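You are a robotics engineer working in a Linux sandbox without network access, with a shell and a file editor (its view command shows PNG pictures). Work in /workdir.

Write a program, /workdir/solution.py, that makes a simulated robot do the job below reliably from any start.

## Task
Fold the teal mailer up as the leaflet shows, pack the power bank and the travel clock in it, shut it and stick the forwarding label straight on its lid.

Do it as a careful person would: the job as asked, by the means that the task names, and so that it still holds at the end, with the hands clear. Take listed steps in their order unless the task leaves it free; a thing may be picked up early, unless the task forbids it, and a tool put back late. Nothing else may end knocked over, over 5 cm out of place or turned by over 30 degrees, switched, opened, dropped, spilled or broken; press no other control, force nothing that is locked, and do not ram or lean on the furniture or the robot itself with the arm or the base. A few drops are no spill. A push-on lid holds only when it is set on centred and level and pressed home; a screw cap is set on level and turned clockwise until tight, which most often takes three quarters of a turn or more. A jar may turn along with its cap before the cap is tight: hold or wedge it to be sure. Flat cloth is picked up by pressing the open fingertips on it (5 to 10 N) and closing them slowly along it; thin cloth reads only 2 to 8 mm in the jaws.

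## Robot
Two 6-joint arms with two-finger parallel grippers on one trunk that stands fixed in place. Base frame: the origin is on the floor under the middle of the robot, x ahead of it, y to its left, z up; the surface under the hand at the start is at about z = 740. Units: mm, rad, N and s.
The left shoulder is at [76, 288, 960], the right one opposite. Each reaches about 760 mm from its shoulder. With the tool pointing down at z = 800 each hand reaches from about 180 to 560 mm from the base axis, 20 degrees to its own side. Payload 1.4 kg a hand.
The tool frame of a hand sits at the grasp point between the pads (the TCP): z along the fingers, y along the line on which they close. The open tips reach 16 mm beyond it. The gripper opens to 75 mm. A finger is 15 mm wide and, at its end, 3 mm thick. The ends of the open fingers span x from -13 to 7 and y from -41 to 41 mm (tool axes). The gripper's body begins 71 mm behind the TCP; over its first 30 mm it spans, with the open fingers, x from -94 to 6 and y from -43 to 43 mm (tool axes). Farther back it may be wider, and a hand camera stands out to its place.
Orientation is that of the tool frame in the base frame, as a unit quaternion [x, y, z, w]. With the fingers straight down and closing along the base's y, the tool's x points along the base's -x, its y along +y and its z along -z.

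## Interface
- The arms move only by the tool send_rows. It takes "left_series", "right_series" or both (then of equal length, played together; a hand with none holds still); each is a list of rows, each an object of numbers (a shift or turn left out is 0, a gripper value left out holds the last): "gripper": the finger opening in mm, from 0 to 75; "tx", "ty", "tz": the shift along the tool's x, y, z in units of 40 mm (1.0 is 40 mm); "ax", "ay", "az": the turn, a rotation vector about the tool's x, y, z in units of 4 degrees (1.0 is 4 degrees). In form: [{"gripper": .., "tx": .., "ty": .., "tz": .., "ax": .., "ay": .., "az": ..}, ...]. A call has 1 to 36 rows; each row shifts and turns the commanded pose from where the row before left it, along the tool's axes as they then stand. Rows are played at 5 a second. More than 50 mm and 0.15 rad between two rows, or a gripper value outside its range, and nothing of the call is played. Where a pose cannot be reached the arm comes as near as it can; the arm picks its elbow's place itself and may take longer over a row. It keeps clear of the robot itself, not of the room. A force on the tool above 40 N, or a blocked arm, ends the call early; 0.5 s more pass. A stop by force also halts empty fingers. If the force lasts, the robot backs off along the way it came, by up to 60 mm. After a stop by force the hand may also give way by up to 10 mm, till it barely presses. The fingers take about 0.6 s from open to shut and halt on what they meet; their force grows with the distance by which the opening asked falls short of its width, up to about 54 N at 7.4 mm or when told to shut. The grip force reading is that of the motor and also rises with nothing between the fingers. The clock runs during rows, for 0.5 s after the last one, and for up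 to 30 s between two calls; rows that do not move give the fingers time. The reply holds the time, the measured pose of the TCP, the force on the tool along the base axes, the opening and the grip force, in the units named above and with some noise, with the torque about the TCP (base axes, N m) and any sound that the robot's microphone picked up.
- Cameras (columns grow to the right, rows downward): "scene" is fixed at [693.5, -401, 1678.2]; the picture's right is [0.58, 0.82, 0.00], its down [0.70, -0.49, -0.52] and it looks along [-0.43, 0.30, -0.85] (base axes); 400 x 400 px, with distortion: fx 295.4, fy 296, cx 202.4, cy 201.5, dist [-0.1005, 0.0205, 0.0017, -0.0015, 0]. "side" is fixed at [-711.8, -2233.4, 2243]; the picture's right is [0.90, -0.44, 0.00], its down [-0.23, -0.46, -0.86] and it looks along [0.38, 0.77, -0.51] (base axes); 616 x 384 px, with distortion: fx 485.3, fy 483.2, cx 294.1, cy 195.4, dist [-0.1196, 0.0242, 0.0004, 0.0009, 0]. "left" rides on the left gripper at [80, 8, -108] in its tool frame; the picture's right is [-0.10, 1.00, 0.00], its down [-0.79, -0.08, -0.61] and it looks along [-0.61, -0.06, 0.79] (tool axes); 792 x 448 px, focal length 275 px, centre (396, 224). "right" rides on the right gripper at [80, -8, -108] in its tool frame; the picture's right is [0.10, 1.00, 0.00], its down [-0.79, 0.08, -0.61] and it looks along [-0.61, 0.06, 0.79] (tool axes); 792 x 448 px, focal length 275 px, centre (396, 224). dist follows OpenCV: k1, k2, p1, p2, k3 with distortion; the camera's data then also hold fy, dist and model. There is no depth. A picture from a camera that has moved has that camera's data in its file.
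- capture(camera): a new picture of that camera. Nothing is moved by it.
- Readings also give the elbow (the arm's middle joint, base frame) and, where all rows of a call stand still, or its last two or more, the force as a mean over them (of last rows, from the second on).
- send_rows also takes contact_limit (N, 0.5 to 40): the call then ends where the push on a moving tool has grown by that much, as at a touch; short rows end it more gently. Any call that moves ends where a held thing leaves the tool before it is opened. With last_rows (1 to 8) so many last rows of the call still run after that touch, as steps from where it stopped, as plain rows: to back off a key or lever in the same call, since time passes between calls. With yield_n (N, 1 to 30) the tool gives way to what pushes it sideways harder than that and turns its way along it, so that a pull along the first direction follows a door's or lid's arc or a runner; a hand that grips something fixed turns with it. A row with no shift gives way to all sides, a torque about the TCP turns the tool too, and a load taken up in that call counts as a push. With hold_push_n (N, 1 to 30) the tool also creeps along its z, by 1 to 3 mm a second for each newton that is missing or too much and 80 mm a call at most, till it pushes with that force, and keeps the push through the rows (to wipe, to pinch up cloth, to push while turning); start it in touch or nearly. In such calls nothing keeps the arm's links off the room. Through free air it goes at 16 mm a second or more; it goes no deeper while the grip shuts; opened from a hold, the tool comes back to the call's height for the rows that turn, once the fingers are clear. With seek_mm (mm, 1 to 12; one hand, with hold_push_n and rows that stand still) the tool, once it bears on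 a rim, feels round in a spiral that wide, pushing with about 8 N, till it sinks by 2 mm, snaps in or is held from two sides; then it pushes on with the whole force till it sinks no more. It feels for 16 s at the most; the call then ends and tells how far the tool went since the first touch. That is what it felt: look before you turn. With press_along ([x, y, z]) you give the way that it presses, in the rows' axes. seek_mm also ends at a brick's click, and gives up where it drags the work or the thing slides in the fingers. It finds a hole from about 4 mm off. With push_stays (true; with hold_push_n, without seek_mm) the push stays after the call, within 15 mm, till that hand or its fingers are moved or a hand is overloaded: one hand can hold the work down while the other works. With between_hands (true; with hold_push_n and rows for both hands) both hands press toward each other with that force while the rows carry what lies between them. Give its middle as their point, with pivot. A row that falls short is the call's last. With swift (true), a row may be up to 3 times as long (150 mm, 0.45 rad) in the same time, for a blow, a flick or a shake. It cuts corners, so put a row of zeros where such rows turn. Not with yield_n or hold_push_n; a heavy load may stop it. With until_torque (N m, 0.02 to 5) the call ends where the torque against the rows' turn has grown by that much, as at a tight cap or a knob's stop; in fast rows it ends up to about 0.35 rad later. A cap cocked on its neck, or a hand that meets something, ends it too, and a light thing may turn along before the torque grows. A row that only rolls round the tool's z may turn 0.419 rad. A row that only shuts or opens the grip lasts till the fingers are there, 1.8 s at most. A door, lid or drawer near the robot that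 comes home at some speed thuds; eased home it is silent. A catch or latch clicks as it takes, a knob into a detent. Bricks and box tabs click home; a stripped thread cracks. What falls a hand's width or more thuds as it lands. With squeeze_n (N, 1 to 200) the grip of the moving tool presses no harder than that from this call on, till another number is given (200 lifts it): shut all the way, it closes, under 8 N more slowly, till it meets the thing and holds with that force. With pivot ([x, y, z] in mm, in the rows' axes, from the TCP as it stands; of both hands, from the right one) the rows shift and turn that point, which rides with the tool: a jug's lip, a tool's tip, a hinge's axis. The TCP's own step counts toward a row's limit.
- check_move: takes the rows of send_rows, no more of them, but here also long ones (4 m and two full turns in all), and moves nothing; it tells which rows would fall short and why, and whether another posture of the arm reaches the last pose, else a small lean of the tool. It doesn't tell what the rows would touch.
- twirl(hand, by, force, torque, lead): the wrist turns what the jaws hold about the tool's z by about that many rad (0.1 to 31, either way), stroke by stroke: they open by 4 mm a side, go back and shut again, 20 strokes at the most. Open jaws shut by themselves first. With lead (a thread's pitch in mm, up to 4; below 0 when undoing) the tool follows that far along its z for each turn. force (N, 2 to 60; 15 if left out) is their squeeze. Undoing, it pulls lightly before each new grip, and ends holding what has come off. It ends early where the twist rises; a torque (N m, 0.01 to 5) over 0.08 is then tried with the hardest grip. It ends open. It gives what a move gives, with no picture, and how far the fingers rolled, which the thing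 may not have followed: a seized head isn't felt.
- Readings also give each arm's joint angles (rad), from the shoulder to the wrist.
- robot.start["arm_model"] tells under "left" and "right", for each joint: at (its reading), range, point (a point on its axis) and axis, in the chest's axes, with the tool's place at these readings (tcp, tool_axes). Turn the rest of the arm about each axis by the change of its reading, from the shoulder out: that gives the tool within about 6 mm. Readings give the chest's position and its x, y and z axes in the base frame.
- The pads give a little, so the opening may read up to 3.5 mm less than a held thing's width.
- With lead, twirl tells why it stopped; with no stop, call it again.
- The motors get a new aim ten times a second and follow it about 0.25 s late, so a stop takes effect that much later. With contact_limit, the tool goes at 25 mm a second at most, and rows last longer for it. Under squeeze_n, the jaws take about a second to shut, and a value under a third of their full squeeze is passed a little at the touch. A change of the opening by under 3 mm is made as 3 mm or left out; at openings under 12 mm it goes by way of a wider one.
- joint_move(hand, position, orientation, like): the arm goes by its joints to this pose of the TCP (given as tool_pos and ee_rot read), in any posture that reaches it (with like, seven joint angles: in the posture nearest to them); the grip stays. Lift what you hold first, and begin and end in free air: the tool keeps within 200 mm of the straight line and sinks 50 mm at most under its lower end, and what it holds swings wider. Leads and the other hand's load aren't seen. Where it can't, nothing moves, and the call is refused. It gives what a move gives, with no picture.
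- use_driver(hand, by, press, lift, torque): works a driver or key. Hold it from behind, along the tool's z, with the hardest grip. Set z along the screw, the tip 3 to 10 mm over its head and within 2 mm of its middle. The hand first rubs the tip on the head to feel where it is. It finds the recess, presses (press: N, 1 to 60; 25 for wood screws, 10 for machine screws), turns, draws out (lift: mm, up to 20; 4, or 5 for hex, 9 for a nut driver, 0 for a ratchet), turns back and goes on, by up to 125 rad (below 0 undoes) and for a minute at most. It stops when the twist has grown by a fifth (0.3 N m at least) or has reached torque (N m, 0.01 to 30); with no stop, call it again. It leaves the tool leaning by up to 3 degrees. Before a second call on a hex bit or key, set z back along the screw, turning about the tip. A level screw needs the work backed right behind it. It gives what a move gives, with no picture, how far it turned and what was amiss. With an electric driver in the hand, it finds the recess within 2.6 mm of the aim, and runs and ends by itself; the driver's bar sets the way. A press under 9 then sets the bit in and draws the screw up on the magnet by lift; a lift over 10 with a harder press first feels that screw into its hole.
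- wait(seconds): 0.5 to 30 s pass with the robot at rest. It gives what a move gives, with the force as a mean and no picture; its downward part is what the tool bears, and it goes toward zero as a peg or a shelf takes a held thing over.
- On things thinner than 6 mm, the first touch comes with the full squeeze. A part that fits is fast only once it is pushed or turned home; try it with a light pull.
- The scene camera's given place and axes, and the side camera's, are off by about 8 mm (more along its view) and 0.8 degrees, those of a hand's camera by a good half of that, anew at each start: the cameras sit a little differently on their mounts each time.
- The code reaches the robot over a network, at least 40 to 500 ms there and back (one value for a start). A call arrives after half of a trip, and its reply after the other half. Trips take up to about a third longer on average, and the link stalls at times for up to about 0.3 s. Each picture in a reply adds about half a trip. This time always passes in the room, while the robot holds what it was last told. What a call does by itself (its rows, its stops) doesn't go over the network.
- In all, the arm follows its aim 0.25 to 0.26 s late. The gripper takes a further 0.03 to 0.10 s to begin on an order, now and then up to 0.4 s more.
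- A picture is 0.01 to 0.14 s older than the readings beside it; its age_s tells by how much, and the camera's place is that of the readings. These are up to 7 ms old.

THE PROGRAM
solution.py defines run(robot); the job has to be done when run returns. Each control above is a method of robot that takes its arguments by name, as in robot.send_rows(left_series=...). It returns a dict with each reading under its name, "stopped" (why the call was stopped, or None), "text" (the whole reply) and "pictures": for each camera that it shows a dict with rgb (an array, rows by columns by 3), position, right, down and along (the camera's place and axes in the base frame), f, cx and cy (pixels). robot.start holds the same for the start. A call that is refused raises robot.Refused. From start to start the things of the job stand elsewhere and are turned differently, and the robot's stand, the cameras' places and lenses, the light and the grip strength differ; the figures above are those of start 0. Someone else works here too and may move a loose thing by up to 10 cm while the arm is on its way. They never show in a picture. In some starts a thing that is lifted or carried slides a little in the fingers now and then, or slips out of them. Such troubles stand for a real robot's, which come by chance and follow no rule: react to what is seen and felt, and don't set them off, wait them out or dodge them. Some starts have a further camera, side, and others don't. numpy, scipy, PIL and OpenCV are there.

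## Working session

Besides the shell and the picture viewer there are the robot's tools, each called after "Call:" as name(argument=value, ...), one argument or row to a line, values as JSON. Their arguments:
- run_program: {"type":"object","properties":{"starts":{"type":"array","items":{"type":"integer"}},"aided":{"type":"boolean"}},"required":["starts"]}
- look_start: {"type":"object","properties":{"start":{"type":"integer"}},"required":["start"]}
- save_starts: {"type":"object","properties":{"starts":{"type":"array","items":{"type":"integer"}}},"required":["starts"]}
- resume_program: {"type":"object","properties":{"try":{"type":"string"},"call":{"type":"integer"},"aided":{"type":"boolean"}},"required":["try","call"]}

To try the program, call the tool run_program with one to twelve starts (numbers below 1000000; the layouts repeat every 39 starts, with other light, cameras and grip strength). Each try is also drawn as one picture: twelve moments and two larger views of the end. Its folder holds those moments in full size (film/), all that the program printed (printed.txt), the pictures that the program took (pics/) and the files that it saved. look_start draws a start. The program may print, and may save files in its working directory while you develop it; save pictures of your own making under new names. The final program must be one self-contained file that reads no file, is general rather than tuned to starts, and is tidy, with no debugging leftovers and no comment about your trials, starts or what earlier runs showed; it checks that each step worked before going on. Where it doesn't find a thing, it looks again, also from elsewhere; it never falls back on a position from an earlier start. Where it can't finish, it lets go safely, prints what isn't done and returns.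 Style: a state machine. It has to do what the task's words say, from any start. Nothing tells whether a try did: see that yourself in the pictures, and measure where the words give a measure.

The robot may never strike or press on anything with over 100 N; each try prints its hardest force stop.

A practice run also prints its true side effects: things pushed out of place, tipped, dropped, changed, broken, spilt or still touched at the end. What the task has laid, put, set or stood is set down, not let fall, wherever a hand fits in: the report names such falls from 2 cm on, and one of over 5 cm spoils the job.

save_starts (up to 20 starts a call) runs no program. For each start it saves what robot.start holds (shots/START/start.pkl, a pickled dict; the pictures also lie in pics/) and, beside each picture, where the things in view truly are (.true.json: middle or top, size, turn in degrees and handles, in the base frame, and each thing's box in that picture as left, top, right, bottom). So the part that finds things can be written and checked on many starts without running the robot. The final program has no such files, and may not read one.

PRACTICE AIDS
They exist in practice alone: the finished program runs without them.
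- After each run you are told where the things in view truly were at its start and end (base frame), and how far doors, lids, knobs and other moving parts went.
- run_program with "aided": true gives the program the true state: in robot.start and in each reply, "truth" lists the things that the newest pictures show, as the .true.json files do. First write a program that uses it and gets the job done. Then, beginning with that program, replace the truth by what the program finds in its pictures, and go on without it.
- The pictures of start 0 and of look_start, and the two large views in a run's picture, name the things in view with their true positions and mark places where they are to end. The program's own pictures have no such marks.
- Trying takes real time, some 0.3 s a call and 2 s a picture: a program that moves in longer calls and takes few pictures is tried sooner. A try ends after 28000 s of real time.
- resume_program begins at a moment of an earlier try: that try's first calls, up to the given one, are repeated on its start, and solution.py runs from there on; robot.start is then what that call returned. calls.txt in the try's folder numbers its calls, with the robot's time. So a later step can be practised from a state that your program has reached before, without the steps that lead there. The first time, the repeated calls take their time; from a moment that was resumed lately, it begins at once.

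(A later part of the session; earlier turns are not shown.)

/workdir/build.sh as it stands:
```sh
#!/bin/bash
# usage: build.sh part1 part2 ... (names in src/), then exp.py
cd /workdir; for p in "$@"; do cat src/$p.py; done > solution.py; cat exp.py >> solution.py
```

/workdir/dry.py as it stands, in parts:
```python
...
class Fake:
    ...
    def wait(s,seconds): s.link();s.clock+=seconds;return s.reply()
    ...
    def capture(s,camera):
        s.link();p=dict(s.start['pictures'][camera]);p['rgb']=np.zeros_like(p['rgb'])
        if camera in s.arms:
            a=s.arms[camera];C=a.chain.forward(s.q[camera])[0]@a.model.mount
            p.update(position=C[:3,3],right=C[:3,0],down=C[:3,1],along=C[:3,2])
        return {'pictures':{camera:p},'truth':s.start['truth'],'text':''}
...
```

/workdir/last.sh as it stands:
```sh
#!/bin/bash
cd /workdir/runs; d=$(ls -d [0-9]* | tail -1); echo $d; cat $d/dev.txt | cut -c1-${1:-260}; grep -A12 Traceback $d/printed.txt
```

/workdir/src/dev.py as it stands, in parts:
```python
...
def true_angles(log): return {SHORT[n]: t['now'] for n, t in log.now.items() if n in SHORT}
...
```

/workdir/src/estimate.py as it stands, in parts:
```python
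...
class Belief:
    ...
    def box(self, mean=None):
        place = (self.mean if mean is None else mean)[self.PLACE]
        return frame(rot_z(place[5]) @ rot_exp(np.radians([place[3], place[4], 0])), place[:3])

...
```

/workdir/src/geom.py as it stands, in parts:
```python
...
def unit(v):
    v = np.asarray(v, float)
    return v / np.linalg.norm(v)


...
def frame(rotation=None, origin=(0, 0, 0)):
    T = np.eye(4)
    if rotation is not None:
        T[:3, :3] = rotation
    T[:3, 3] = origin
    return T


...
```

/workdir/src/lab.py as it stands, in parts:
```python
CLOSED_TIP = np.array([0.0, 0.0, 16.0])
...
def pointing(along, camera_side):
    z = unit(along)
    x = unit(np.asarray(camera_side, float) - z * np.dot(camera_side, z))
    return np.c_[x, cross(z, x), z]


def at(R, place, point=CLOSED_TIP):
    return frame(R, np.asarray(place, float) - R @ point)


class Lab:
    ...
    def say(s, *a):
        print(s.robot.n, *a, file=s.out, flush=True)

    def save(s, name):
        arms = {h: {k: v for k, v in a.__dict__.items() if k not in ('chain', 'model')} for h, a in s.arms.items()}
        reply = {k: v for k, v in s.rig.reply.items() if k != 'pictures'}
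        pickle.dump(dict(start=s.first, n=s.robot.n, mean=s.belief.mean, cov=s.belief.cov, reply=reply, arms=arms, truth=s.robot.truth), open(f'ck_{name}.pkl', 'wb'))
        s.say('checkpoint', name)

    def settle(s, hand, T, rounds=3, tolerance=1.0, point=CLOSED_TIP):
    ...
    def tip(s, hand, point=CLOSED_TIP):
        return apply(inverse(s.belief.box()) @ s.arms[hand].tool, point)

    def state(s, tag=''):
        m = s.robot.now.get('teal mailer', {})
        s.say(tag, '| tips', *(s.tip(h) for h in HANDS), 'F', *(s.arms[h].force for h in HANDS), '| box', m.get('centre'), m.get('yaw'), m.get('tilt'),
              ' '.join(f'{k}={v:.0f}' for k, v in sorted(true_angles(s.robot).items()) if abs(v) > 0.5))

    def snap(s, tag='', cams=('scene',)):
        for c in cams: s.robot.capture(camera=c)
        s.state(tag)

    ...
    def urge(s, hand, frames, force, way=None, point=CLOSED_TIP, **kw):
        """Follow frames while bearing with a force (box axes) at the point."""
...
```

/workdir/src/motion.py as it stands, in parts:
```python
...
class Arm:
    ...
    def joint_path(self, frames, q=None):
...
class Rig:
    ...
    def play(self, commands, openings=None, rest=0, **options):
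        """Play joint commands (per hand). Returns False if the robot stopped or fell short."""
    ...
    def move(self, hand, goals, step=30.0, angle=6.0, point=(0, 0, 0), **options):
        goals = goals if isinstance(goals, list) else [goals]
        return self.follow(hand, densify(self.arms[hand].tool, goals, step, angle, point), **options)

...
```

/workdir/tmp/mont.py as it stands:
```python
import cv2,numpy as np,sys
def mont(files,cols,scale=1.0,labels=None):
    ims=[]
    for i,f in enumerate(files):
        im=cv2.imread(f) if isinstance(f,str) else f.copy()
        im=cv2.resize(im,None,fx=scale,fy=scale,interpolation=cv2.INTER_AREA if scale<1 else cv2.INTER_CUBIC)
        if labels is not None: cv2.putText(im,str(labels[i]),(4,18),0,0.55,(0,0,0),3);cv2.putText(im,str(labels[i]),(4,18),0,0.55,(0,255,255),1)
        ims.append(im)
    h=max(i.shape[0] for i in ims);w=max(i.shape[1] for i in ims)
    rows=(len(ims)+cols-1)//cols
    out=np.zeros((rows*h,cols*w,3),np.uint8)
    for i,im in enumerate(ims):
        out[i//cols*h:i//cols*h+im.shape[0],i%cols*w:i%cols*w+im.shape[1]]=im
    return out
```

View /workdir/tmp/a.png

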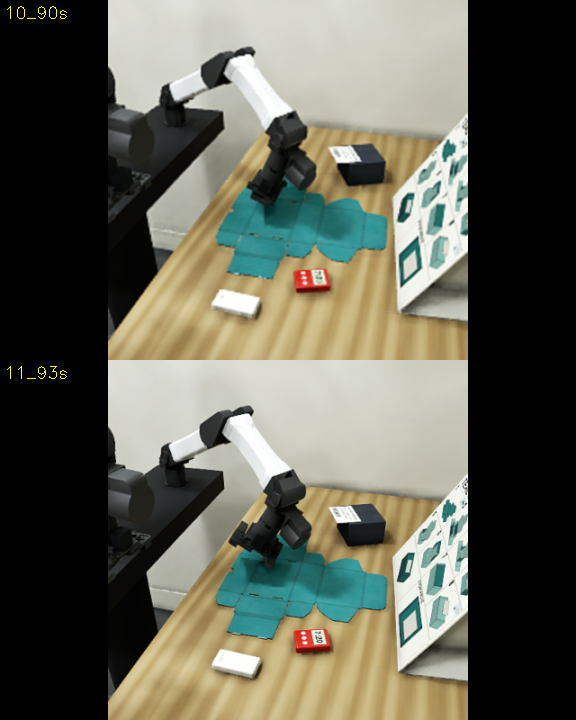

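```bash
cd /workdir && sed -n '/^def run/,$p' runs/017_start3/solution.py; cat runs/017_start3/calls.txt | sed -n 38,46p | cut -c1-200; cat tmp/lib.py
```

```text
def run(robot):
    L = Lab(robot, '/workdir/runs/016_start3/ck_pressed.pkl'); rig = L.rig; arm = L.arms['left']
    L.snap('resumed', ('left',))
    def hand(y, z, tilt, w):
        t = np.radians(tilt)
        R = pointing([0.0, -np.sin(t), -np.cos(t)], [-1, 0, 0])
        s = np.sign(R[1, 1])
        return L.belief.box() @ at(R, [-60, y, z], np.array([0, s * w / 2, 16]))
    def tips():
        return [L.tip('left', np.array([0, s * arm.width / 2, 16])) for s in (-1, 1)]
    Y = -47; tilt = -1.0; Z = -32
    rig.follow('left', [hand(Y, Z, tilt, 75)], rest=2); L.state(f'down {tips()}')
    for k in range(4):
        a, b = tips(); err = (a[2] - b[2]) + 2.2
        if abs(err) < 0.3: break
        tilt -= np.degrees(err / 75) * 0.8
        rig.follow('left', [hand(Y, Z, tilt, 75)], rest=2); L.state(f'tilt {tilt} {tips()}')
    L.snap('pic', ('left',)); L.save('pressed')
    rig.follow('left', [hand(Y, Z, tilt, 70)], opening=0, rest=4, squeeze_n=5); L.snap(f'close {arm.width} {tips()}', ('left',))
    L.save('closed')
    for tilt in (1, 4, 8, 14, 20, 24):
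        try: rig.follow('left', [hand(Y, Z, tilt, arm.width)], rest=1); L.state(f'roll {tilt} {arm.width} {tips()}')
        except Unreachable: break
        if tilt in (8, 14): L.snap('pic', ('left',))
    L.save('rolled')
    L.robot.wait(seconds=5); L.snap(f'later {arm.width}', ('left',))
    rig.play({'left': []}, {'left': 75}, rest=4); L.snap('open', ('left',))
38 71.4 s capture
39 71.6 s capture
40 72.9 s send_rows
41 74.1 s send_rows
42 74.2 s capture
43 75.9 s send_rows
44 76.0 s capture
45 77.1 s send_rows
46 78.1 s send_rows
import sys,glob,pickle,json
for p in('geom','kin','model','edges','estimate','motion'): exec(open(f'/workdir/src/{p}.py').read())
np.set_printoptions(precision=1,suppress=True,linewidth=200)
from mont import mont
def readlog(d):
    out=[];f=open(d+'/log.pkl','rb')
    while True:
        try: out.append(pickle.load(f))
        except EOFError: return out
def pictures(d):
    L=readlog(d);files=sorted((f for f in glob.glob(d+'/pics/*.png') if not f.split('/')[-1].startswith('000')),key=lambda f:int(f.split('/')[-1].split('_')[0]))
    n=sum(name=='capture' for _,name,_,_,_ in L);files=files[len(files)-n:]
    out=[];last=L[0][3];k=0
    for n,name,kw,r,t in L:
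        if 'clock' in r: last=r
        if name=='capture':
            c=kw['camera'];p=dict(r['pictures'][c]);p['rgb']=cv2.imread(files[k])[:,:,::-1];k+=1
            out.append((p,c,last,n,r))
    return out
```

```bash
cd /workdir && cat > exp.py <<'EOF'

def run(robot):
    L = Lab(robot, '/workdir/runs/008_start3/ck_cal.pkl'); rig = L.rig; hand = 'left'; arm = L.arms[hand]
    out = np.array([-1.0, 0, 0]); up = np.array([0, 0, 1.0]); cam = np.array([0, 1.0, 0])
    inner = np.array([-147.0, 0, 0.5])
    R0 = pointing(-up, cam); s = np.sign(R0[:, 1] @ -out)
    def pt(w): return np.array([0, s * w / 2, 16])
    def pose(tilt, w, dz=0):
        t = np.radians(tilt)
        return L.belief.box() @ at(pointing(out * np.sin(t) - up * np.cos(t), cam), inner + dz * up, pt(w))
    def tips():
        return [L.tip(hand, np.array([0, k * s * arm.width / 2, 16])) for k in (1, -1)]
    rig.move(hand, pose(-2, 75, 60), opening=75); rig.move(hand, pose(-2, 75, 8), rest=2); L.settle(hand, pose(-2, 75, 8))
    L.state(f'hover {tips()}')
    L.urge(hand, [pose(-2.2, 75, z) for z in (4, 0, 0, 0, 0, 0)], np.outer([0, 0, .3, .6, 1, 1], [0, 0, -18]), point=pt(30), rest=2)
    L.snap(f'down {tips()}', (hand,)); L.save('pressed')
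    L.urge(hand, [pose(-2.2, 70)], [0, 0, -18], point=pt(30), opening=0, squeeze_n=10, rest=5); L.snap(f'closed {arm.width} {tips()}', (hand,))
    for tilt in (2, 6, 10, 15, 20, 25, 30, 36, 42, 48, 54):
        try: L.urge(hand, [pose(tilt, arm.width)], [0, 0, -18], point=pt(arm.width), rest=1); L.state(f'roll {tilt} {arm.width} {tips()}')
        except Unreachable: break
        if tilt in (15, 30, 42): L.snap('pic', (hand,))
        if arm.width < 55: break
    L.save('rolled')
    rig.play({hand: []}, {hand: 75}, rest=4); L.snap('open', (hand,))
    rig.move(hand, frame(None, [0, 0, 60]) @ arm.tool); L.snap('up', (hand,))
    L.robot.wait(seconds=10); L.snap('later', (hand,)); L.save('end')
EOF
./build.sh geom kin model edges estimate motion dev lab && python3 dry.py && cat tmp/dry/dev.txt | cut -c1-150 | tail -22; grep -n "call\|resum" runs/008_start3/printed.txt | head
```

```text
Traceback (most recent call last):
  File "/workdir/dry.py", line 43, in <module>
    f=Fake();S['run'](f);print('dry ok, clock',round(f.clock))
             ~~~~~~~~^^^
  File "/workdir/solution.py", line 844, in run
    rig.move(hand, pose(-2, 75, 60), opening=75); rig.move(hand, pose(-2, 75, 8), rest=2); L.settle(hand, pose(-2, 75, 8))
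    ~~~~~~~~^^^^^^^^^^^^^^^^^^^^^^^^^^^^^^^^^^^^
  File "/workdir/solution.py", line 694, in move
    return self.follow(hand, densify(self.arms[hand].tool, goals, step, angle, point), **options)
           ~~~~~~~~~~~^^^^^^^^^^^^^^^^^^^^^^^^^^^^^^^^^^^^^^^^^^^^^^^^^^^^^^^^^^^^^^^^^^^^^^^^^^^
  File "/workdir/solution.py", line 690, in follow
    return self.play({hand: arm.commands(arm.joint_path(frames))}, {hand: opening}, rest, **options)
                                         ~~~~~~~~~~~~~~^^^^^^^^
  File "/workdir/solution.py", line 622, in joint_path
    raise Unreachable(f'the {self.hand} hand cannot reach {np.round(T[:3, 3])}')
<run_path>.Unreachable: the left hand cannot reach [397. 252. 865.]
```

```bash
cd /workdir && sed -i 's/cam = np.array(\[0, 1.0, 0\])/cam = np.array([0, -1.0, 0])/' exp.py && ./build.sh geom kin model edges estimate motion dev lab && python3 dry.py && cat tmp/dry/dev.txt | cut -c1-150 | tail -8
```

```text
dry ok, clock 26
35 checkpoint pressed
37 closed 0.0 [array([-189.5,  -25.2,  -48.5]), array([-189.5,  -25.2,  -48.5])] | tips [-189.5  -25.2  -48.5] [ 378.7 -232.3  203.3] F [ 0.4 -0.2  0.
38 roll 2 0.0 [array([-152. ,  -14.5,  -33.7]), array([-152. ,  -14.5,  -33.7])] | tips [-152.   -14.5  -33.7] [ 378.7 -232.3  203.3] F [ 0.4 -0.2  0.
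38 checkpoint rolled
40 open | tips [-152.   -14.5  -33.7] [ 378.7 -232.3  203.3] F [ 0.4 -0.2  0.5] [ 0.  -0.1  0.1] | box [458.0, 48.0, 741.0] -90.0 0 
42 up | tips [-151.1  -15.2   25.6] [ 378.7 -232.3  203.3] F [ 0.4 -0.2  0.5] [ 0.  -0.1  0.1] | box [458.0, 48.0, 741.0] -90.0 0 
44 later | tips [-151.1  -15.2   25.6] [ 378.7 -232.3  203.3] F [ 0.4 -0.2  0.5] [ 0.  -0.1  0.1] | box [458.0, 48.0, 741.0] -90.0 0 
44 checkpoint end
```

Call:
resume_program(
  try="008_start3",
  call=28,
  aided=true,
)

```text
start 3: the program crashed; ended at 83 s after 21 calls; force stops 0; side effects: parcel left roll is still touched; picture: runs/021_start3/film.png
truly, at the start (base frame, mm): teal mailer middle [458.0, 48.0, 741.0], turned -90.0 degrees; power bank middle [457.0, -260.0, 748.0], turned -92.0 degrees; teal mailer inside top [462.0, 48.0, 743.0], turned -90.0 degrees; travel clock middle [588.0, -161.0, 749.0], turned -71.0 degrees; forwarding label middle [588.0, 305.0, 815.0], turned -66.0 degrees; teal mailer left front ear middle [371.0, 157.0, 741.0], turned to -0.0 degrees (shut 90.0, open 0.0); teal mailer front wall middle [371.0, 47.0, 741.0], turned to 0.0 degrees (shut 90.0, open 0.0); teal mailer left outer wall middle [457.0, 168.0, 741.0], turned to -0.0 degrees (shut 90.0, open 0.0); teal mailer left wall top middle [457.0, 203.0, 741.0], turned to -0.0 degrees (shut 90.0, open 0.0); teal mailer left inner wall middle [457.0, 237.0, 741.0], turned to 0.0 degrees (shut 90.0, open 0.0); teal mailer right front ear middle [373.0, -63.0, 741.0], turned to -0.0 degrees (shut 90.0, open 0.0); teal mailer left back ear middle [544.0, 159.0, 741.0], turned to 0.0 degrees (shut 90.0, open 0.0); teal mailer right outer wall middle [459.0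, -72.0, 741.0], turned to -0.0 degrees (shut 90.0, open 0.0); teal mailer back wall middle [546.0, 49.0, 741.0], turned to -0.0 degrees (shut 90.0, open 0.0); teal mailer right wall top middle [460.0, -107.0, 741.0], turned to -0.0 degrees (shut 90.0, open 0.0); teal mailer right back ear middle [546.0, -61.0, 741.0], turned to -0.0 degrees (shut 90.0, open 0.0)
truly, at the end (base frame, mm): teal mailer middle [459.0, 46.0, 742.0], turned -89.0 degrees; power bank middle [457.0, -260.0, 748.0], turned -92.0 degrees; teal mailer inside top [463.0, 46.0, 743.0], turned -89.0 degrees; travel clock middle [588.0, -161.0, 749.0], turned -71.0 degrees; forwarding label middle [588.0, 305.0, 815.0], turned -66.0 degrees; teal mailer left inner wall middle [457.0, 234.0, 749.0], turned to 15.1 degrees (shut 90.0, open 0.0); teal mailer left wall top middle [457.0, 200.0, 741.0], turned to -1.4 degrees (shut 90.0, open 0.0); teal mailer left outer wall middle [457.0, 166.0, 742.0], turned to -0.1 degrees (shut 90.0, open 0.0); teal mailer left front ear middle [371.0, 155.0, 742.0], turned to -0.0 degrees (shut 90.0, open 0.0); teal mailer left back ear middle [544.0, 156.0, 742.0], turned to 0.0 degrees (shut 90.0, open 0.0); teal mailer left lid wing middle [632.0, 148.0, 742.0], turned to 0.0 degrees (shut 90.0, open 0.0); teal mailer front wall middle [371.0, 45.0, 742.0], turned to 0.1 degrees (shut 90.0, open 0.0); teal mailer back wall middle [547.0, 47.0, 742.0], turned to -0.0 degrees (shut 90.0, open 0.0); label feeder middle [632.0, 325.0, 777.0], turned -66.0 degrees; teal mailer lid middle [633.0, 47.0, 742.0], turned to 0.0 degrees (shut 90.0, open 0.0); teal mailer right outer wall middle [460.0, -74.0, 742.0], turned to 0.1 degrees (shut 90.0, open 0.0)
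truly, parts that move: teal mailer left front ear turns from 90 (shut) to 0 (open) degrees: -0 at the start, -0 to -0 on the way, -0 at the end; teal mailer front wall turns from 90 (shut) to 0 (open) degrees: 0 at the start, 0 to 0.1 on the way, 0.1 at the end; teal mailer left outer wall turns from 90 (shut) to 0 (open) degrees: -0 at the start, -0.2 to -0 on the way, -0.1 at the end; teal mailer left wall top turns from 90 (shut) to 0 (open) degrees: -0 at the start, -1.4 to 9.5 on the way, -1.4 at the end; teal mailer left inner wall turns from 90 (shut) to 0 (open) degrees: 0 at the start, 0 to 39.9 on the way, 15.1 at the end; teal mailer right front ear turns from 90 (shut) to 0 (open) degrees: -0 at the start, -0 to -0 on the way, -0 at the end; teal mailer left back ear turns from 90 (shut) to 0 (open) degrees: 0 at the start, 0 to 0 on the way, 0 at the end; teal mailer right outer wall turns from 90 (shut) to 0 (open) degrees: -0 at the start, -0 to 0.1 on the way, 0.1 at the end
Traceback (most recent call last):
  File "solution.py", line 856, in run
    rig.move(hand, frame(None, [0, 0, 60]) @ arm.tool); L.snap('up', (hand,))
    ~~~~~~~~^^^^^^^^^^^^^^^^^^^^^^^^^^^^^^^^^^^^^^^^^^
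  File "solution.py", line 694, in move
    return self.follow(hand, densify(self.arms[hand].tool, goals, step, angle, point), **options)
           ~~~~~~~~~~~^^^^^^^^^^^^^^^^^^^^^^^^^^^^^^^^^^^^^^^^^^^^^^^^^^^^^^^^^^^^^^^^^^^^^^^^^^^
  File "solution.py", line 690, in follow
    return self.play({hand: arm.commands(arm.joint_path(frames))}, {hand: opening}, rest, **options)
                                         ~~~~~~~~~~~~~~^^^^^^^^
  File "solution.py", line 622, in joint_path
    raise Unreachable(f'the {self.hand} hand cannot reach {np.round(T[:3, 3])}')
<run_path>.Unreachable: the left hand cannot reach [469. 205. 807.]
```

```bash
cd /workdir && ./last.sh 250 | sed 's/array//g'
```

```text
021_start3
33 hover [([-147.9,    0. ,    8.9]), ([-223. ,   -0.1,    6.4])] | tips [-185.5   -0.1    7.7] [ 379.7 -234.9  203.5] F [ 6.6 -0.1 -1.4] [2.2 0.8 1.4] | box [458.0, 48.0, 741.0] -90.0 0 
35 down [([-149. ,   -1.6,   -0.4]), ([-223.7,   -1.8,   -3. ])] | tips [-186.4   -1.7   -1.7] [ 379.7 -235.2  203.4] F [-1.4 -1.9 22.4] [2.5 0.6 0.9] | box [458.0, 48.0, 741.0] -90.0 0 
35 checkpoint pressed
37 closed 71.3 [([-151.1,   -1.2,   -0.4]), ([-222.4,   -1.4,   -2.6])] | tips [-186.8   -1.3   -1.5] [ 379.7 -235.5  203.3] F [-3.6  2.2 18.2] [2.8 0.2 0.7] | box [458.0, 50.0, 742.0] -90.0 0 topL=1
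38 roll 2 71.0 [([-151.3,   -0.8,   -0.1]), ([-222.3,   -1. ,    1.9])] | tips [-186.8   -0.9    0.9] [ 379.8 -235.6  203.3] F [-1.3  1.7 13.8] [ 1.2 -0.5  0.8] | box [458.0, 50.0, 742.0] -90.0 0 innerL=2 topL=2
39 roll 6 70.8 [([-151.6,   -1.4,   -0.2]), ([-222.1,   -1.7,    6.5])] | tips [-186.8   -1.6    3.1] [ 379.7 -235.6  203.2] F [-1.7  3.  20.7] [ 1.7 -0.2  0.8] | box [458.0, 50.0, 741.0] -90.0 0 innerL=4 topL=4
40 roll 10 68.1 [([-153.3,   -1.6,   -0.1]), ([-220.4,   -1.9,   11.6])] | tips [-186.8   -1.8    5.7] [ 379.8 -235.7  203.2] F [-3.   2.4 19. ] [1.1 0.1 0.4] | box [458.0, 49.0, 742.0] -90.0 0 innerL=7 topL=6
41 roll 15 67.9 [([-152.9,   -1.4,   -0.1]), ([-218.5,   -1.7,   17.5])] | tips [-185.7   -1.6    8.7] [ 379.8 -235.8  203.2] F [-1.6  3.1 18.3] [ 1.4 -0.3  0.2] | box [458.0, 49.0, 742.0] -90.0 0 innerL=10 topL=9
42 pic | tips [-185.7   -1.6    8.7] [ 379.8 -235.8  203.2] F [-1.6  3.1 18.3] [ 1.4 -0.3  0.2] | box [458.0, 49.0, 742.0] -90.0 0 innerL=10 topL=10
43 roll 20 63.2 [([-155.8,   -1.7,    0.2]), ([-214.9,   -1.9,   22.5])] | tips [-185.3   -1.8   11.3] [ 379.8 -235.9  203.3] F [-1.9  2.  18.9] [ 1.3 -0.3  1.5] | box [458.0, 48.0, 742.0] -90.0 0 innerL=17 topL=7
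44 roll 25 62.9 [([-154.9,   -1.9,    0.3]), ([-211.3,   -2.1,   28.1])] | tips [-183.1   -2.    14.2] [ 379.8 -235.9  203.3] F [-2.5  2.9 20.2] [ 3.  -0.3  1.1] | box [458.0, 48.0, 742.0] -90.0 0 innerL=23 topL=7
45 roll 30 57.1 [([-157.7,   -2.5,    1.1]), ([-206.3,   -2.7,   31.1])] | tips [-182.    -2.6   16.1] [ 379.7 -236.   203. ] F [-0.7  1.  17. ] [1.8 0.5 1. ] | box [459.0, 46.0, 742.0] -89.0 0 innerL=33 topL=1
46 pic | tips [-182.    -2.6   16.1] [ 379.7 -236.   203. ] F [-0.7  1.  17. ] [1.8 0.5 1. ] | box [459.0, 46.0, 742.0] -89.0 0 innerL=33 topL=1
47 roll 36 54.8 [([-158.7,   -2.9,    2.1]), ([-201.9,   -2.7,   35.8])] | tips [-180.3   -2.8   19. ] [ 379.7 -236.   203. ] F [ 3.6  0.3 17.9] [2.  0.1 0.2] | box [459.0, 46.0, 742.0] -89.0 0 innerL=40 topL=1
47 checkpoint rolled
49 open | tips [-185.1   -2.4   23.8] [ 379.7 -236.2  203.1] F [ 3.7  1.5 18.2] [ 1.7 -0.1  1.6] | box [459.0, 46.0, 742.0] -89.0 0 innerL=15 topL=-1
Traceback (most recent call last):
  File "solution.py", line 856, in run
    rig.move(hand, frame(None, [0, 0, 60]) @ arm.tool); L.snap('up', (hand,))
    ~~~~~~~~^^^^^^^^^^^^^^^^^^^^^^^^^^^^^^^^^^^^^^^^^^
  File "solution.py", line 694, in move
    return self.follow(hand, densify(self.arms[hand].tool, goals, step, angle, point), **options)
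           ~~~~~~~~~~~^^^^^^^^^^^^^^^^^^^^^^^^^^^^^^^^^^^^^^^^^^^^^^^^^^^^^^^^^^^^^^^^^^^^^^^^^^^
  File "solution.py", line 690, in follow
    return self.play({hand: arm.commands(arm.joint_path(frames))}, {hand: opening}, rest, **options)
```

```bash
cd /workdir && cat > src/lab2.py <<'EOF'


UP = np.array([0, 0, 1.0])


class Flap:
    """Dev helper: one crease lying on the table, worked by one hand."""
    def __init__(s, L, hand, crease, out, length, cam):
        s.L, s.hand, s.arm, s.rig = L, hand, L.arms[hand], L.rig
        s.c, s.o, s.r, s.cam = np.array(crease, float), unit(out), length, np.array(cam, float)
        s.s = np.sign(pointing(-UP, s.cam)[:, 1] @ -s.o)
    def inner(s, w): return np.array([0, s.s * w / 2, 16])
    def outer(s, w): return np.array([0, -s.s * w / 2, 16])
    def R(s, roll):
        t = np.radians(roll); return pointing(s.o * np.sin(t) - UP * np.cos(t), s.cam)
    def pose(s, roll, u, z, point): return s.L.belief.box() @ at(s.R(roll), s.c + u * s.o + z * UP, point)
    def uz(s, point):
        p = s.L.tip(s.hand, point) - s.c; return np.array([p @ s.o, p[2]])
    def tips(s): return f'w {s.arm.width} in {s.uz(s.inner(s.arm.width))} out {s.uz(s.outer(s.arm.width))}'
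    def state(s, tag, pic=False):
        if pic: s.L.robot.capture(camera=s.hand)
        m = s.L.robot.now.get('teal mailer', {})
        s.L.say(tag, s.tips(), 'F', s.arm.force, '|', m.get('centre'), m.get('yaw'), m.get('tilt'), ' '.join(f'{k}={v:.1f}' for k, v in sorted(true_angles(s.L.robot).items()) if abs(v) > 0.5))
    def pinch_roll(s, rolls, inside=8, squeeze=10, press=18):
        L, h, arm = s.L, s.hand, s.arm; i = s.inner(75)
        s.rig.move(h, s.pose(-2, -inside, 70, i), opening=75); s.rig.move(h, s.pose(-2, -inside, 8, i), rest=2); L.settle(h, s.pose(-2, -inside, 8, i))
        L.urge(h, [s.pose(-2.2, -inside, z, i) for z in (4, 0, 0, 0, 0, 0)], np.outer([0, 0, .3, .6, 1, 1], [0, 0, -press]), point=s.inner(30), rest=2)
        s.state('down', True)
        u = s.uz(i)[0]
        L.urge(h, [s.pose(-2.2, u, 0, s.inner(s.r + inside))], [0, 0, -press], point=s.inner(30), opening=0, squeeze_n=squeeze, rest=5); s.state('closed')
        for roll in rolls:
            try: L.urge(h, [s.pose(roll, u, 0, s.inner(arm.width))], [0, 0, -press], point=s.inner(arm.width), rest=1); s.state(f'roll {roll}')
            except Unreachable: s.L.say('unreachable', roll); break
            last = roll
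            if arm.width < s.r - 12: break
        L.urge(h, [s.pose(last, u, 0, s.inner(75))], [0, 0, -press / 2], point=s.inner(75), opening=75, rest=3); s.state('open')
        s.rig.move(h, [s.pose(last / 2, u, 25, s.inner(75)), s.pose(0, u, 70, s.inner(75))], step=15); s.state('up', True)
    def along(s, theta, radius):
        t = np.radians(theta); return s.pose(theta - 90, radius * np.cos(t), radius * np.sin(t), CLOSED_TIP)
EOF
cat > exp.py <<'EOF'

def run(robot):
    L = Lab(robot, '/workdir/runs/008_start3/ck_cal.pkl'); rig = L.rig; hand = 'left'; arm = L.arms[hand]
    F = Flap(L, hand, (-85, -82, 0), (-1, 0, 0), 50.6, (0, -1, 0))
    F.pinch_roll((3, 8, 14, 20, 26, 32, 38), inside=10); L.save('set')
    o = F.outer(30)
    rig.move(hand, [F.pose(-55, 70, 40, o)], opening=30, squeeze_n=200); rig.move(hand, F.pose(-55, 62, 4, o), rest=2); L.settle(hand, F.pose(-55, 62, 4, o)); F.state('before')
    rig.move(hand, F.pose(-55, 37, 3, o), step=8, rest=2); F.state('under', True)
    rig.move(hand, F.along(35, 30), opening=0, rest=6); F.state('gripped', True); L.save('gripped')
    now = 35
    for goal in (50, 70, 90, 105, 120, 130):
        try: L.urge(hand, [F.along(t, 30) for t in np.arange(now + 5, goal + 1, 5)], [0, 0, -4], rest=2)
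        except Unreachable: break
        F.state(f'fold {goal}', True)
        rig.play({hand: []}, {hand: 75}, rest=4); F.state('released', True)
        rig.play({hand: []}, {hand: 0}, rest=6); F.state('regripped'); now = goal
    L.save('end')
EOF
./build.sh geom kin model edges estimate motion dev lab lab2 && python3 dry.py && cat tmp/dry/dev.txt | cut -c1-150 | tail -4
```

```text
dry ok, clock 57
71 fold 120 w 0.0 in [-16.3  14.9] out [-16.3  14.9] F [ 0.4 -0.2  0.5] | [458.0, 48.0, 741.0] -90.0 0 
73 released w 75.0 in [-49.   -3.4] out [16.4 33.3] F [ 0.4 -0.2  0.5] | [458.0, 48.0, 741.0] -90.0 0 
74 regripped w 0.0 in [-16.3  14.9] out [-16.3  14.9] F [ 0.4 -0.2  0.5] | [458.0, 48.0, 741.0] -90.0 0 
74 checkpoint end
```

Call:
resume_program(
  try="008_start3",
  call=28,
  aided=true,
)

```text
start 3: the program ran to its end; ended at 130 s after 52 calls; force stops 0; side effects: none; picture: runs/022_start3/film.png
truly, at the start (base frame, mm): teal mailer middle [458.0, 48.0, 741.0], turned -90.0 degrees; power bank middle [457.0, -260.0, 748.0], turned -92.0 degrees; teal mailer inside top [462.0, 48.0, 743.0], turned -90.0 degrees; travel clock middle [588.0, -161.0, 749.0], turned -71.0 degrees; forwarding label middle [588.0, 305.0, 815.0], turned -66.0 degrees; teal mailer left front ear middle [371.0, 157.0, 741.0], turned to -0.0 degrees (shut 90.0, open 0.0); teal mailer front wall middle [371.0, 47.0, 741.0], turned to 0.0 degrees (shut 90.0, open 0.0); teal mailer left outer wall middle [457.0, 168.0, 741.0], turned to -0.0 degrees (shut 90.0, open 0.0); teal mailer left wall top middle [457.0, 203.0, 741.0], turned to -0.0 degrees (shut 90.0, open 0.0); teal mailer left inner wall middle [457.0, 237.0, 741.0], turned to 0.0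 degrees (shut 90.0, open 0.0); teal mailer right front ear middle [373.0, -63.0, 741.0], turned to -0.0 degrees (shut 90.0, open 0.0); teal mailer left back ear middle [544.0, 159.0, 741.0], turned to 0.0 degrees (shut 90.0, open 0.0); teal mailer right outer wall middle [459.0, -72.0, 741.0], turned to -0.0 degrees (shut 90.0, open 0.0); teal mailer back wall middle [546.0, 49.0, 741.0], turned to -0.0 degrees (shut 90.0, open 0.0); teal mailer right wall top middle [460.0, -107.0, 741.0], turned to -0.0 degrees (shut 90.0, open 0.0); teal mailer right back ear middle [546.0, -61.0, 741.0], turned to -0.0 degrees (shut 90.0, open 0.0)
truly, at the end (base frame, mm): teal mailer middle [459.0, 26.0, 742.0], turned -89.0 degrees; power bank middle [457.0, -260.0, 748.0], turned -92.0 degrees; teal mailer inside top [463.0, 26.0, 743.0], turned -89.0 degrees; travel clock middle [588.0, -161.0, 749.0], turned -71.0 degrees; forwarding label middle [588.0, 305.0, 815.0], turned -66.0 degrees; teal mailer left front ear middle [371.0, 132.0, 751.0], turned to 23.1 degrees (shut 90.0, open 0.0); teal mailer front wall middle [372.0, 24.0, 742.0], turned to 0.0 degrees (shut 90.0, open 0.0); teal mailer left outer wall middle [457.0, 146.0, 742.0], turned to 0.0 degrees (shut 90.0, open 0.0); teal mailer left wall top middle [456.0, 181.0, 742.0], turned to 0.0 degrees (shut 90.0, open 0.0); teal mailer left inner wall middle [456.0, 215.0, 742.0], turned to 0.0 degrees (shut 90.0, open 0.0); teal mailer left back ear middle [544.0, 138.0, 742.0], turned to 0.0 degrees (shut 90.0, open 0.0); teal mailer back wall middle [548.0, 28.0, 742.0], turned to -0.0 degrees (shut 90.0, open 0.0); teal mailer right front ear middle [375.0, -86.0, 742.0], turned to 0.7 degrees (shut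 90.0, open 0.0); teal mailer right outer wall middle [462.0, -94.0, 742.0], turned to 0.1 degrees (shut 90.0, open 0.0); teal mailer right wall top middle [463.0, -129.0, 742.0], turned to 0.1 degrees (shut 90.0, open 0.0); teal mailer left lid wing middle [632.0, 130.0, 742.0], turned to 0.0 degrees (shut 90.0, open 0.0)
truly, parts that move: teal mailer left front ear turns from 90 (shut) to 0 (open) degrees: -0 at the start, -0 to 62.1 on the way, 23.1 at the end; teal mailer front wall turns from 90 (shut) to 0 (open) degrees: 0 at the start, 0 to 0.1 on the way, 0 at the end; teal mailer left outer wall turns from 90 (shut) to 0 (open) degrees: -0 at the start, -0 to 0.3 on the way, 0 at the end; teal mailer left wall top turns from 90 (shut) to 0 (open) degrees: -0 at the start, -0 to -0 on the way, 0 at the end; teal mailer left inner wall turns from 90 (shut) to 0 (open) degrees: 0 at the start, 0 to 0 on the way, 0 at the end; teal mailer right front ear turns from 90 (shut) to 0 (open) degrees: -0 at the start, -0 to 0.7 on the way, 0.7 at the end; teal mailer left back ear turns from 90 (shut) to 0 (open) degrees: 0 at the start, 0 to 0 on the way, 0 at the end; teal mailer right outer wall turns from 90 (shut) to 0 (open) degrees: -0 at the start, -0 to 0.1 on the way, 0.1 at the end
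```

```bash
cd /workdir && ./last.sh 250 | sed 's/array//g'
```

```text
022_start3
35 down w 74.8 in [-6.2 -0.8] out [68.6 -2.9] F [-0.7  0.1 23.5] | [458.0, 48.0, 742.0] -90.0 0 
36 closed w 58.6 in [-1.6 -0.6] out [56.9 -2.8] F [-1.9  1.9 19.8] | [458.0, 52.0, 742.0] -90.0 0 
37 roll 3 w 55.7 in [ 0.5 -0.5] out [56.2  2.5] F [-0.3  1.8 20.6] | [458.0, 51.0, 742.0] -90.0 0 front_earL=5.7
38 roll 8 w 51.3 in [ 3.2 -0.3] out [53.9  7.7] F [-0.9  3.3 20.5] | [458.0, 51.0, 742.0] -90.0 0 front_earL=11.2
39 roll 14 w 51.3 in [2.7 0. ] out [52.2 13.5] F [-1.2  2.6 19.8] | [458.0, 51.0, 742.0] -90.0 0 front_earL=17.6
40 roll 20 w 50.5 in [ 2.7 -0. ] out [49.7 18.4] F [-0.5  2.  18.8] | [458.0, 51.0, 742.0] -90.0 0 front_earL=24.0
41 roll 26 w 48.4 in [3.8 0.2] out [46.7 22.6] F [-1.2  1.8 18.6] | [458.0, 50.0, 742.0] -90.0 0 front_earL=29.9
42 roll 32 w 48.4 in [3.3 0.2] out [43.4 27.2] F [-1.2  3.3 17.7] | [458.0, 50.0, 742.0] -90.0 0 front_earL=36.3
43 roll 38 w 47.8 in [2.9 0.3] out [39.6 31. ] F [-1.3  3.  17.2] | [458.0, 50.0, 742.0] -90.0 0 front_earL=42.3
44 open w 74.5 in [2.4 0.2] out [59.3 48.4] F [ 4.2 -4.6  5.8] | [458.0, 50.0, 742.0] -90.0 0 front_earL=11.0
46 up w 74.8 in [-2.4 68.6] out [72.4 70. ] F [ 4.4 -2.5 -0.3] | [458.0, 50.0, 742.0] -90.0 0 front_earL=12.3
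46 checkpoint set
51 before w 30.4 in [44.7 29.6] out [62.1  4.7] F [-2.9 -0.1  2.2] | [458.0, 50.0, 742.0] -90.0 0 front_earL=12.3
53 under w 30.4 in [22.1 24.6] out [39.6 -0.3] F [ 3.   1.9 -2.9] | [458.0, 49.0, 742.0] -90.0 0 front_earL=14.5
55 gripped w 2.0 in [23.8 18.1] out [24.9 16.5] F [ 1.6  0.6 -2.3] | [460.0, 44.0, 742.0] -89.0 0 front_earL=33.7 front_earR=0.7
55 checkpoint gripped
57 fold 50 w 2.0 in [18.6 23.5] out [20.1 22.2] F [3.1 1.  1.8] | [459.0, 43.0, 742.0] -89.0 0 front_earL=47.8 front_earR=0.7
59 released w 74.5 in [-8.1 46.2] out [49.1 -1.5] F [0.4 0.6 2.4] | [460.0, 41.0, 742.0] -89.0 0 front_earL=21.2 front_earR=0.7
60 regripped w 2.9 in [19.  26.1] out [21.2 24.2] F [1.4 2.4 4.3] | [460.0, 32.0, 742.0] -88.0 0 front_earL=37.1 front_earR=0.7
62 fold 70 w 2.0 in [ 2.8 39.1] out [ 4.6 38.3] F [-0.9  1.2  5.5] | [459.0, 29.0, 742.0] -89.0 0 front_earL=62.1 front_earR=0.7
64 released w 75.1 in [-20.   44.6] out [51.  20.1] F [-1.5  0.5  0.5] | [460.0, 24.0, 741.0] -88.0 0 front_earL=28.9 front_earR=0.7
65 regripped w 0.0 in [15.4 32.1] out [15.4 32.1] F [-1.5  0.2  1.3] | [460.0, 24.0, 741.0] -88.0 0 front_earL=28.9 front_earR=0.7
67 fold 90 w 0.0 in [ 4.2 20.6] out [ 4.2 20.6] F [-3.9  3.3  1.8] | [460.0, 24.0, 742.0] -88.0 0 front_earL=27.7 front_earR=0.7
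69 released w 74.8 in [-33.1  19.8] out [41.7 20.8] F [-4.4  3.9  0.6] | [460.0, 26.0, 742.0] -89.0 0 front_earL=23.1 front_earR=0.7
70 regripped w 0.0 in [ 4.2 20.1] out [ 4.2 20.1] F [-2.6  1.5  1. ] | [460.0, 26.0, 742.0] -89.0 0 front_earL=23.1 front_earR=0.7
72 fold 105 w 0.0 in [-7.3 19.1] out [-7.3 19.1] F [-5.4  3.5  2. ] | [460.0, 26.0, 742.0] -89.0 0 front_earL=23.1 front_earR=0.7
74 released w 75.1 in [-43.5   9.5] out [29.2 28.6] F [-3.6  1.6  0.8] | [460.0, 26.0, 742.0] -89.0 0 front_earL=23.1 front_earR=0.7
75 regripped w 0.0 in [-7.1 19.1] out [-7.1 19.1] F [-3.1  1.8  1.3] | [460.0, 26.0, 742.0] -89.0 0 front_earL=23.1 front_earR=0.7
77 fold 120 w 0.0 in [-15.9  13.6] out [-15.9  13.6] F [-4.7  4.3  0.2] | [460.0, 26.0, 742.0] -89.0 0 front_earL=23.1 front_earR=0.7
79 released w 74.8 in [-41.8   1.5] out [22.3 40.1] F [-1.3  3.9  3.2] | [459.0, 26.0, 742.0] -89.0 0 front_earL=23.1 front_earR=0.7
80 regripped w 0.0 in [-12.9  18.2] out [-12.9  18.2] F [0.2 0.4 1.7] | [459.0, 26.0, 742.0] -89.0 0 front_earL=23.1 front_earR=0.7
80 checkpoint end
```

```bash
cd /workdir && cat > exp.py <<'EOF'

def run(robot):
    L = Lab(robot, '/workdir/runs/022_start3/ck_set.pkl'); rig = L.rig; hand = 'left'; arm = L.arms[hand]
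    L.belief.mean[L.belief.PLACE.start + 1] += 2
    F = Flap(L, hand, (-85, -82, 0), (-1, 0, 0), 50.6, (0, -1, 0))
    def hold(z): return L.pose((-0.45, 0, -1), (1, -0.0, 0), (45, -60, z))
    try: L.arms['right'].joint_path([hold(0)])
    except Unreachable: L.say('no hold')
    rig.move('right', [hold(80), hold(8)], opening=75, rest=2)
    L.urge('right', [hold(z) for z in (4, 0, 0, 0)], np.outer([0, .3, .6, 1], [0, 0, -15]), rest=2); L.snap('held')
    c = CLOSED_TIP
    rig.move(hand, [F.pose(-50, 70, 40, c)], opening=0, squeeze_n=200); rig.move(hand, F.pose(-50, 62, 5, c), rest=2); L.settle(hand, F.pose(-50, 62, 5, c)); F.state('before')
    rig.move(hand, F.pose(-50, 44, 4, c), step=8, rest=2); F.state('under', True); L.save('under')
    def push(theta, r=38, off=4.5):
        t = np.radians(theta); roll = np.clip(theta - 90 - 30, -50, 15) if theta > 70 else -50 + 0 * theta
        roll = min(np.clip(theta - 120, -60, 15), 15) if theta > 60 else -50 - theta / 6
        return F.pose(roll, r * np.cos(t) + off * np.sin(t), r * np.sin(t) - off * np.cos(t), c)
    now = 15
    for goal in (40, 60, 80, 100, 120, 140, 160, 175):
        rig.move(hand, [push(t) for t in np.arange(now, goal + 1, 5)], rest=2); F.state(f'fold {goal}', True)
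        if goal == 100:
            L.robot.wait(seconds=10); F.state('kept', True)
        now = max(15, goal - 70)
        rig.move(hand, [push(t) for t in np.arange(goal, now - 1, -10)], rest=2); F.state('released', True)
        if goal in (80, 140):
            L.robot.wait(seconds=15); F.state('later', True)
    L.save('end')
EOF
./build.sh geom kin model edges estimate motion dev lab lab2 && python3 dry.py && cat tmp/dry/dev.txt | cut -c1-150 | tail -4
```

```text
dry ok, clock 115
90 released w 0.0 in [ 4.9 24.9] out [ 4.9 24.9] F [ 0.4 -0.2  0.5] | [458.0, 48.0, 741.0] -90.0 0 
92 fold 175 w 0.0 in [-41.9   6.6] out [-41.9   6.6] F [ 0.4 -0.2  0.5] | [458.0, 48.0, 741.0] -90.0 0 
94 released w 0.0 in [-6.5 37.6] out [-6.5 37.6] F [ 0.4 -0.2  0.5] | [458.0, 48.0, 741.0] -90.0 0 
94 checkpoint end
```

Call:
resume_program(
  try="022_start3",
  call=46,
  aided=true,
)

```text
start 3: the program ran to its end; ended at 194 s after 48 calls; force stops 1, the hardest at 40 N; side effects: parcel is still touched; parcel left front ear is still touched; picture: runs/023_start3/film.png
truly, at the start (base frame, mm): teal mailer middle [458.0, 48.0, 741.0], turned -90.0 degrees; power bank middle [457.0, -260.0, 748.0], turned -92.0 degrees; teal mailer inside top [462.0, 48.0, 743.0], turned -90.0 degrees; travel clock middle [588.0, -161.0, 749.0], turned -71.0 degrees; forwarding label middle [588.0, 305.0, 815.0], turned -66.0 degrees; teal mailer left front ear middle [371.0, 157.0, 741.0], turned to -0.0 degrees (shut 90.0, open 0.0); teal mailer front wall middle [371.0, 47.0, 741.0], turned to 0.0 degrees (shut 90.0, open 0.0); teal mailer left outer wall middle [457.0, 168.0, 741.0], turned to -0.0 degrees (shut 90.0, open 0.0); teal mailer left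 wall top middle [457.0, 203.0, 741.0], turned to -0.0 degrees (shut 90.0, open 0.0); teal mailer left inner wall middle [457.0, 237.0, 741.0], turned to 0.0 degrees (shut 90.0, open 0.0); teal mailer right front ear middle [373.0, -63.0, 741.0], turned to -0.0 degrees (shut 90.0, open 0.0); teal mailer left back ear middle [544.0, 159.0, 741.0], turned to 0.0 degrees (shut 90.0, open 0.0); teal mailer right outer wall middle [459.0, -72.0, 741.0], turned to -0.0 degrees (shut 90.0, open 0.0); teal mailer back wall middle [546.0, 49.0, 741.0], turned to -0.0 degrees (shut 90.0, open 0.0); teal mailer right wall top middle [460.0, -107.0, 741.0], turned to -0.0 degrees (shut 90.0, open 0.0); teal mailer right back ear middle [546.0, -61.0, 741.0], turned to -0.0 degrees (shut 90.0, open 0.0)
truly, at the end (base frame, mm): teal mailer middle [458.0, 50.0, 741.0], turned -90.0 degrees; power bank middle [457.0, -260.0, 748.0], turned -92.0 degrees; teal mailer inside top [462.0, 50.0, 743.0], turned -90.0 degrees; travel clock middle [588.0, -161.0, 749.0], turned -71.0 degrees; forwarding label middle [588.0, 305.0, 815.0], turned -66.0 degrees; teal mailer left front ear middle [371.0, 119.0, 762.0], turned to 125.2 degrees (shut 90.0, open 0.0); teal mailer right front ear middle [372.0, -61.0, 742.0], turned to 0.0 degrees (shut 90.0, open 0.0); teal mailer front wall middle [371.0, 49.0, 742.0], turned to 0.2 degrees (shut 90.0, open 0.0); teal mailer right outer wall middle [459.0, -70.0, 742.0], turned to 0.0 degrees (shut 90.0, open 0.0); teal mailer left outer wall middle [457.0, 170.0, 742.0], turned to 0.1 degrees (shut 90.0, open 0.0); teal mailer right wall top middle [460.0, -105.0, 742.0], turned to -0.0 degrees (shut 90.0, open 0.0); teal mailer left wall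 top middle [457.0, 205.0, 742.0], turned to -0.0 degrees (shut 90.0, open 0.0); teal mailer right inner wall middle [460.0, -139.0, 742.0], turned to -0.0 degrees (shut 90.0, open 0.0); teal mailer left inner wall middle [457.0, 239.0, 742.0], turned to -0.0 degrees (shut 90.0, open 0.0); teal mailer right back ear middle [546.0, -60.0, 742.0], turned to 0.0 degrees (shut 90.0, open 0.0); teal mailer back wall middle [546.0, 50.0, 742.0], turned to -0.0 degrees (shut 90.0, open 0.0)
truly, parts that move: teal mailer left front ear turns from 90 (shut) to 0 (open) degrees: -0 at the start, -0 to 127.4 on the way, 125.2 at the end; teal mailer front wall turns from 90 (shut) to 0 (open) degrees: 0 at the start, 0 to 0.2 on the way, 0.2 at the end; teal mailer left outer wall turns from 90 (shut) to 0 (open) degrees: -0 at the start, -0 to 0.2 on the way, 0.1 at the end; teal mailer left wall top turns from 90 (shut) to 0 (open) degrees: -0 at the start, -0 to -0 on the way, -0 at the end; teal mailer left inner wall turns from 90 (shut) to 0 (open) degrees: 0 at the start, 0 to 0 on the way, -0 at the end; teal mailer right front ear turns from 90 (shut) to 0 (open) degrees: -0 at the start, -0 to -0 on the way, 0 at the end; teal mailer left back ear turns from 90 (shut) to 0 (open) degrees: 0 at the start, 0 to 0 on the way, 0 at the end; teal mailer right outer wall turns from 90 (shut) to 0 (open) degrees: -0 at the start, -0 to -0 on the way, 0 at the end
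   !! 81 stopped in row 19 (right hand): the force on the tool passed its limit at 40 N (the readings are from after the stop) (forearm on the other arm); the commanded pose is now the measured one
   !! 83 left hand out of reach, approached as far as the arm can: row 1 (row 1: the arm would meet the other arm; short by 13.0 mm and 0.105 rad)
   !! 87 left hand out of reach, approached as far as the arm can: row 22 (row 22: the arm would meet the other arm; short by 2.0 mm and 0.052 rad)
   !! 89 left hand out of reach, approached as far as the arm can: row 1 (row 1: the arm would meet the other arm; short by 14.0 mm and 0.105 rad)
   !! 91 left hand out of reach, approached as far as the arm can: row 14 (row 14: the arm would meet the other arm; short by 3.0 mm and 0.07 rad)
   !! 93 left hand out of reach, approached as far as the arm can: row 1 (row 1: the arm would meet the other arm; short by 16.0 mm and 0.087 rad)
```

```bash
cd /workdir && ./last.sh 250 | sed 's/array//g'; grep '!!' runs/023_start3/printed.txt | cut -c1-250 | head
```

```text
023_start3
49 held | tips [-115.4  -83.6   69.1] [ 47.1 -66.   -2.5] F [ 3.6 -2.2 -0.8] [-1.5 -0.1 23.4] | box [458.0, 50.0, 741.0] -90.0 0 front_earL=12
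54 before w 0.0 in [62.7  3.4] out [62.7  3.4] F [-0.7 -0.6 -2.5] | [458.0, 50.0, 741.0] -90.0 0 front_earL=12.3
56 under w 0.0 in [46.5  1. ] out [46.5  1. ] F [ 4.4  2.1 -3.1] | [458.0, 50.0, 741.0] -90.0 0 front_earL=16.8
56 checkpoint under
58 fold 40 w 0.0 in [37.  15.5] out [37.  15.5] F [-0.5  1.3 -3.2] | [458.0, 50.0, 741.0] -90.0 0 front_earL=35.5
60 released w 0.0 in [39.8  7.3] out [39.8  7.3] F [-1.1  0.7  2.6] | [458.0, 50.0, 741.0] -90.0 0 front_earL=26.5
62 fold 60 w 0.0 in [30.4 22.1] out [30.4 22.1] F [ 0.6  2.7 -2.7] | [458.0, 50.0, 741.0] -90.0 0 front_earL=45.6
64 released w 0.0 in [38.6  8.5] out [38.6  8.5] F [0.5 0.5 3.3] | [458.0, 50.0, 741.0] -90.0 0 front_earL=28.5
66 fold 80 w 0.0 in [14.2 33.5] out [14.2 33.5] F [-0.9  1.5 -2.5] | [458.0, 50.0, 741.0] -90.0 0 front_earL=74.5
68 released w 0.0 in [37.8  8.9] out [37.8  8.9] F [0.4 0.3 1.9] | [458.0, 50.0, 741.0] -90.0 0 front_earL=37.8
70 later w 0.0 in [37.8  8.9] out [37.8  8.9] F [0.4 0.3 1.9] | [458.0, 50.0, 741.0] -90.0 0 front_earL=37.8
72 fold 100 w 0.0 in [ 2.8 34.6] out [ 2.8 34.6] F [-1.5  1.8 -0.5] | [458.0, 50.0, 741.0] -90.0 0 front_earL=90.9
74 kept w 0.0 in [ 2.8 34.6] out [ 2.8 34.6] F [-1.5  1.8 -0.5] | [458.0, 50.0, 741.0] -90.0 0 front_earL=90.3
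76 released w 0.0 in [34.1 14.4] out [34.1 14.4] F [-2.1 -1.8  1.5] | [458.0, 50.0, 741.0] -90.0 0 front_earL=49.6
78 fold 120 w 0.0 in [-10.   34.5] out [-10.   34.5] F [-4.7  3.7  1.1] | [458.0, 50.0, 741.0] -90.0 0 front_earL=110.6
80 released w 0.0 in [29.2 21. ] out [29.2 21. ] F [-4.9 -1.2  3.1] | [458.0, 50.0, 741.0] -90.0 0 front_earL=58.7
82 fold 140 w 0.0 in [-13.4  27.5] out [-13.4  27.5] F [ 3.4 -1.9 -1.5] | [458.0, 50.0, 741.0] -90.0 0 front_earL=119.2
84 released w 0.0 in [-14.1  26.6] out [-14.1  26.6] F [ 3.5 -1.5 -1.2] | [458.0, 50.0, 741.0] -90.0 0 front_earL=119.4
86 later w 0.0 in [-14.1  26.6] out [-14.1  26.6] F [ 3.5 -1.5 -1.2] | [458.0, 50.0, 741.0] -90.0 0 front_earL=119.0
88 fold 160 w 0.0 in [-27.5  38.3] out [-27.5  38.3] F [-4.4  3.5  1. ] | [458.0, 50.0, 741.0] -90.0 0 front_earL=126.1
90 released w 0.0 in [-26.2  38.3] out [-26.2  38.3] F [-5.2  3.3  1.3] | [458.0, 50.0, 741.0] -90.0 0 front_earL=125.3
92 fold 175 w 0.0 in [-20.7  28.6] out [-20.7  28.6] F [-5.5  3.4  1.6] | [458.0, 50.0, 741.0] -90.0 0 front_earL=126.2
94 released w 0.0 in [-19.2  28.8] out [-19.2  28.8] F [-4.1  3.7  2.1] | [458.0, 50.0, 741.0] -90.0 0 front_earL=125.2
94 checkpoint end
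   !! 81 stopped in row 19 (right hand): the force on the tool passed its limit at 40 N (the readings are from after the stop) (forearm on the other arm); the commanded pose is now the measured one
   !! 83 left hand out of reach, approached as far as the arm can: row 1 (row 1: the arm would meet the other arm; short by 13.0 mm and 0.105 rad)
   !! 87 left hand out of reach, approached as far as the arm can: row 22 (row 22: the arm would meet the other arm; short by 2.0 mm and 0.052 rad)
   !! 89 left hand out of reach, approached as far as the arm can: row 1 (row 1: the arm would meet the other arm; short by 14.0 mm and 0.105 rad)
   !! 91 left hand out of reach, approached as far as the arm can: row 14 (row 14: the arm would meet the other arm; short by 3.0 mm and 0.07 rad)
   !! 93 left hand out of reach, approached as far as the arm can: row 1 (row 1: the arm would meet the other arm; short by 16.0 mm and 0.087 rad)
```

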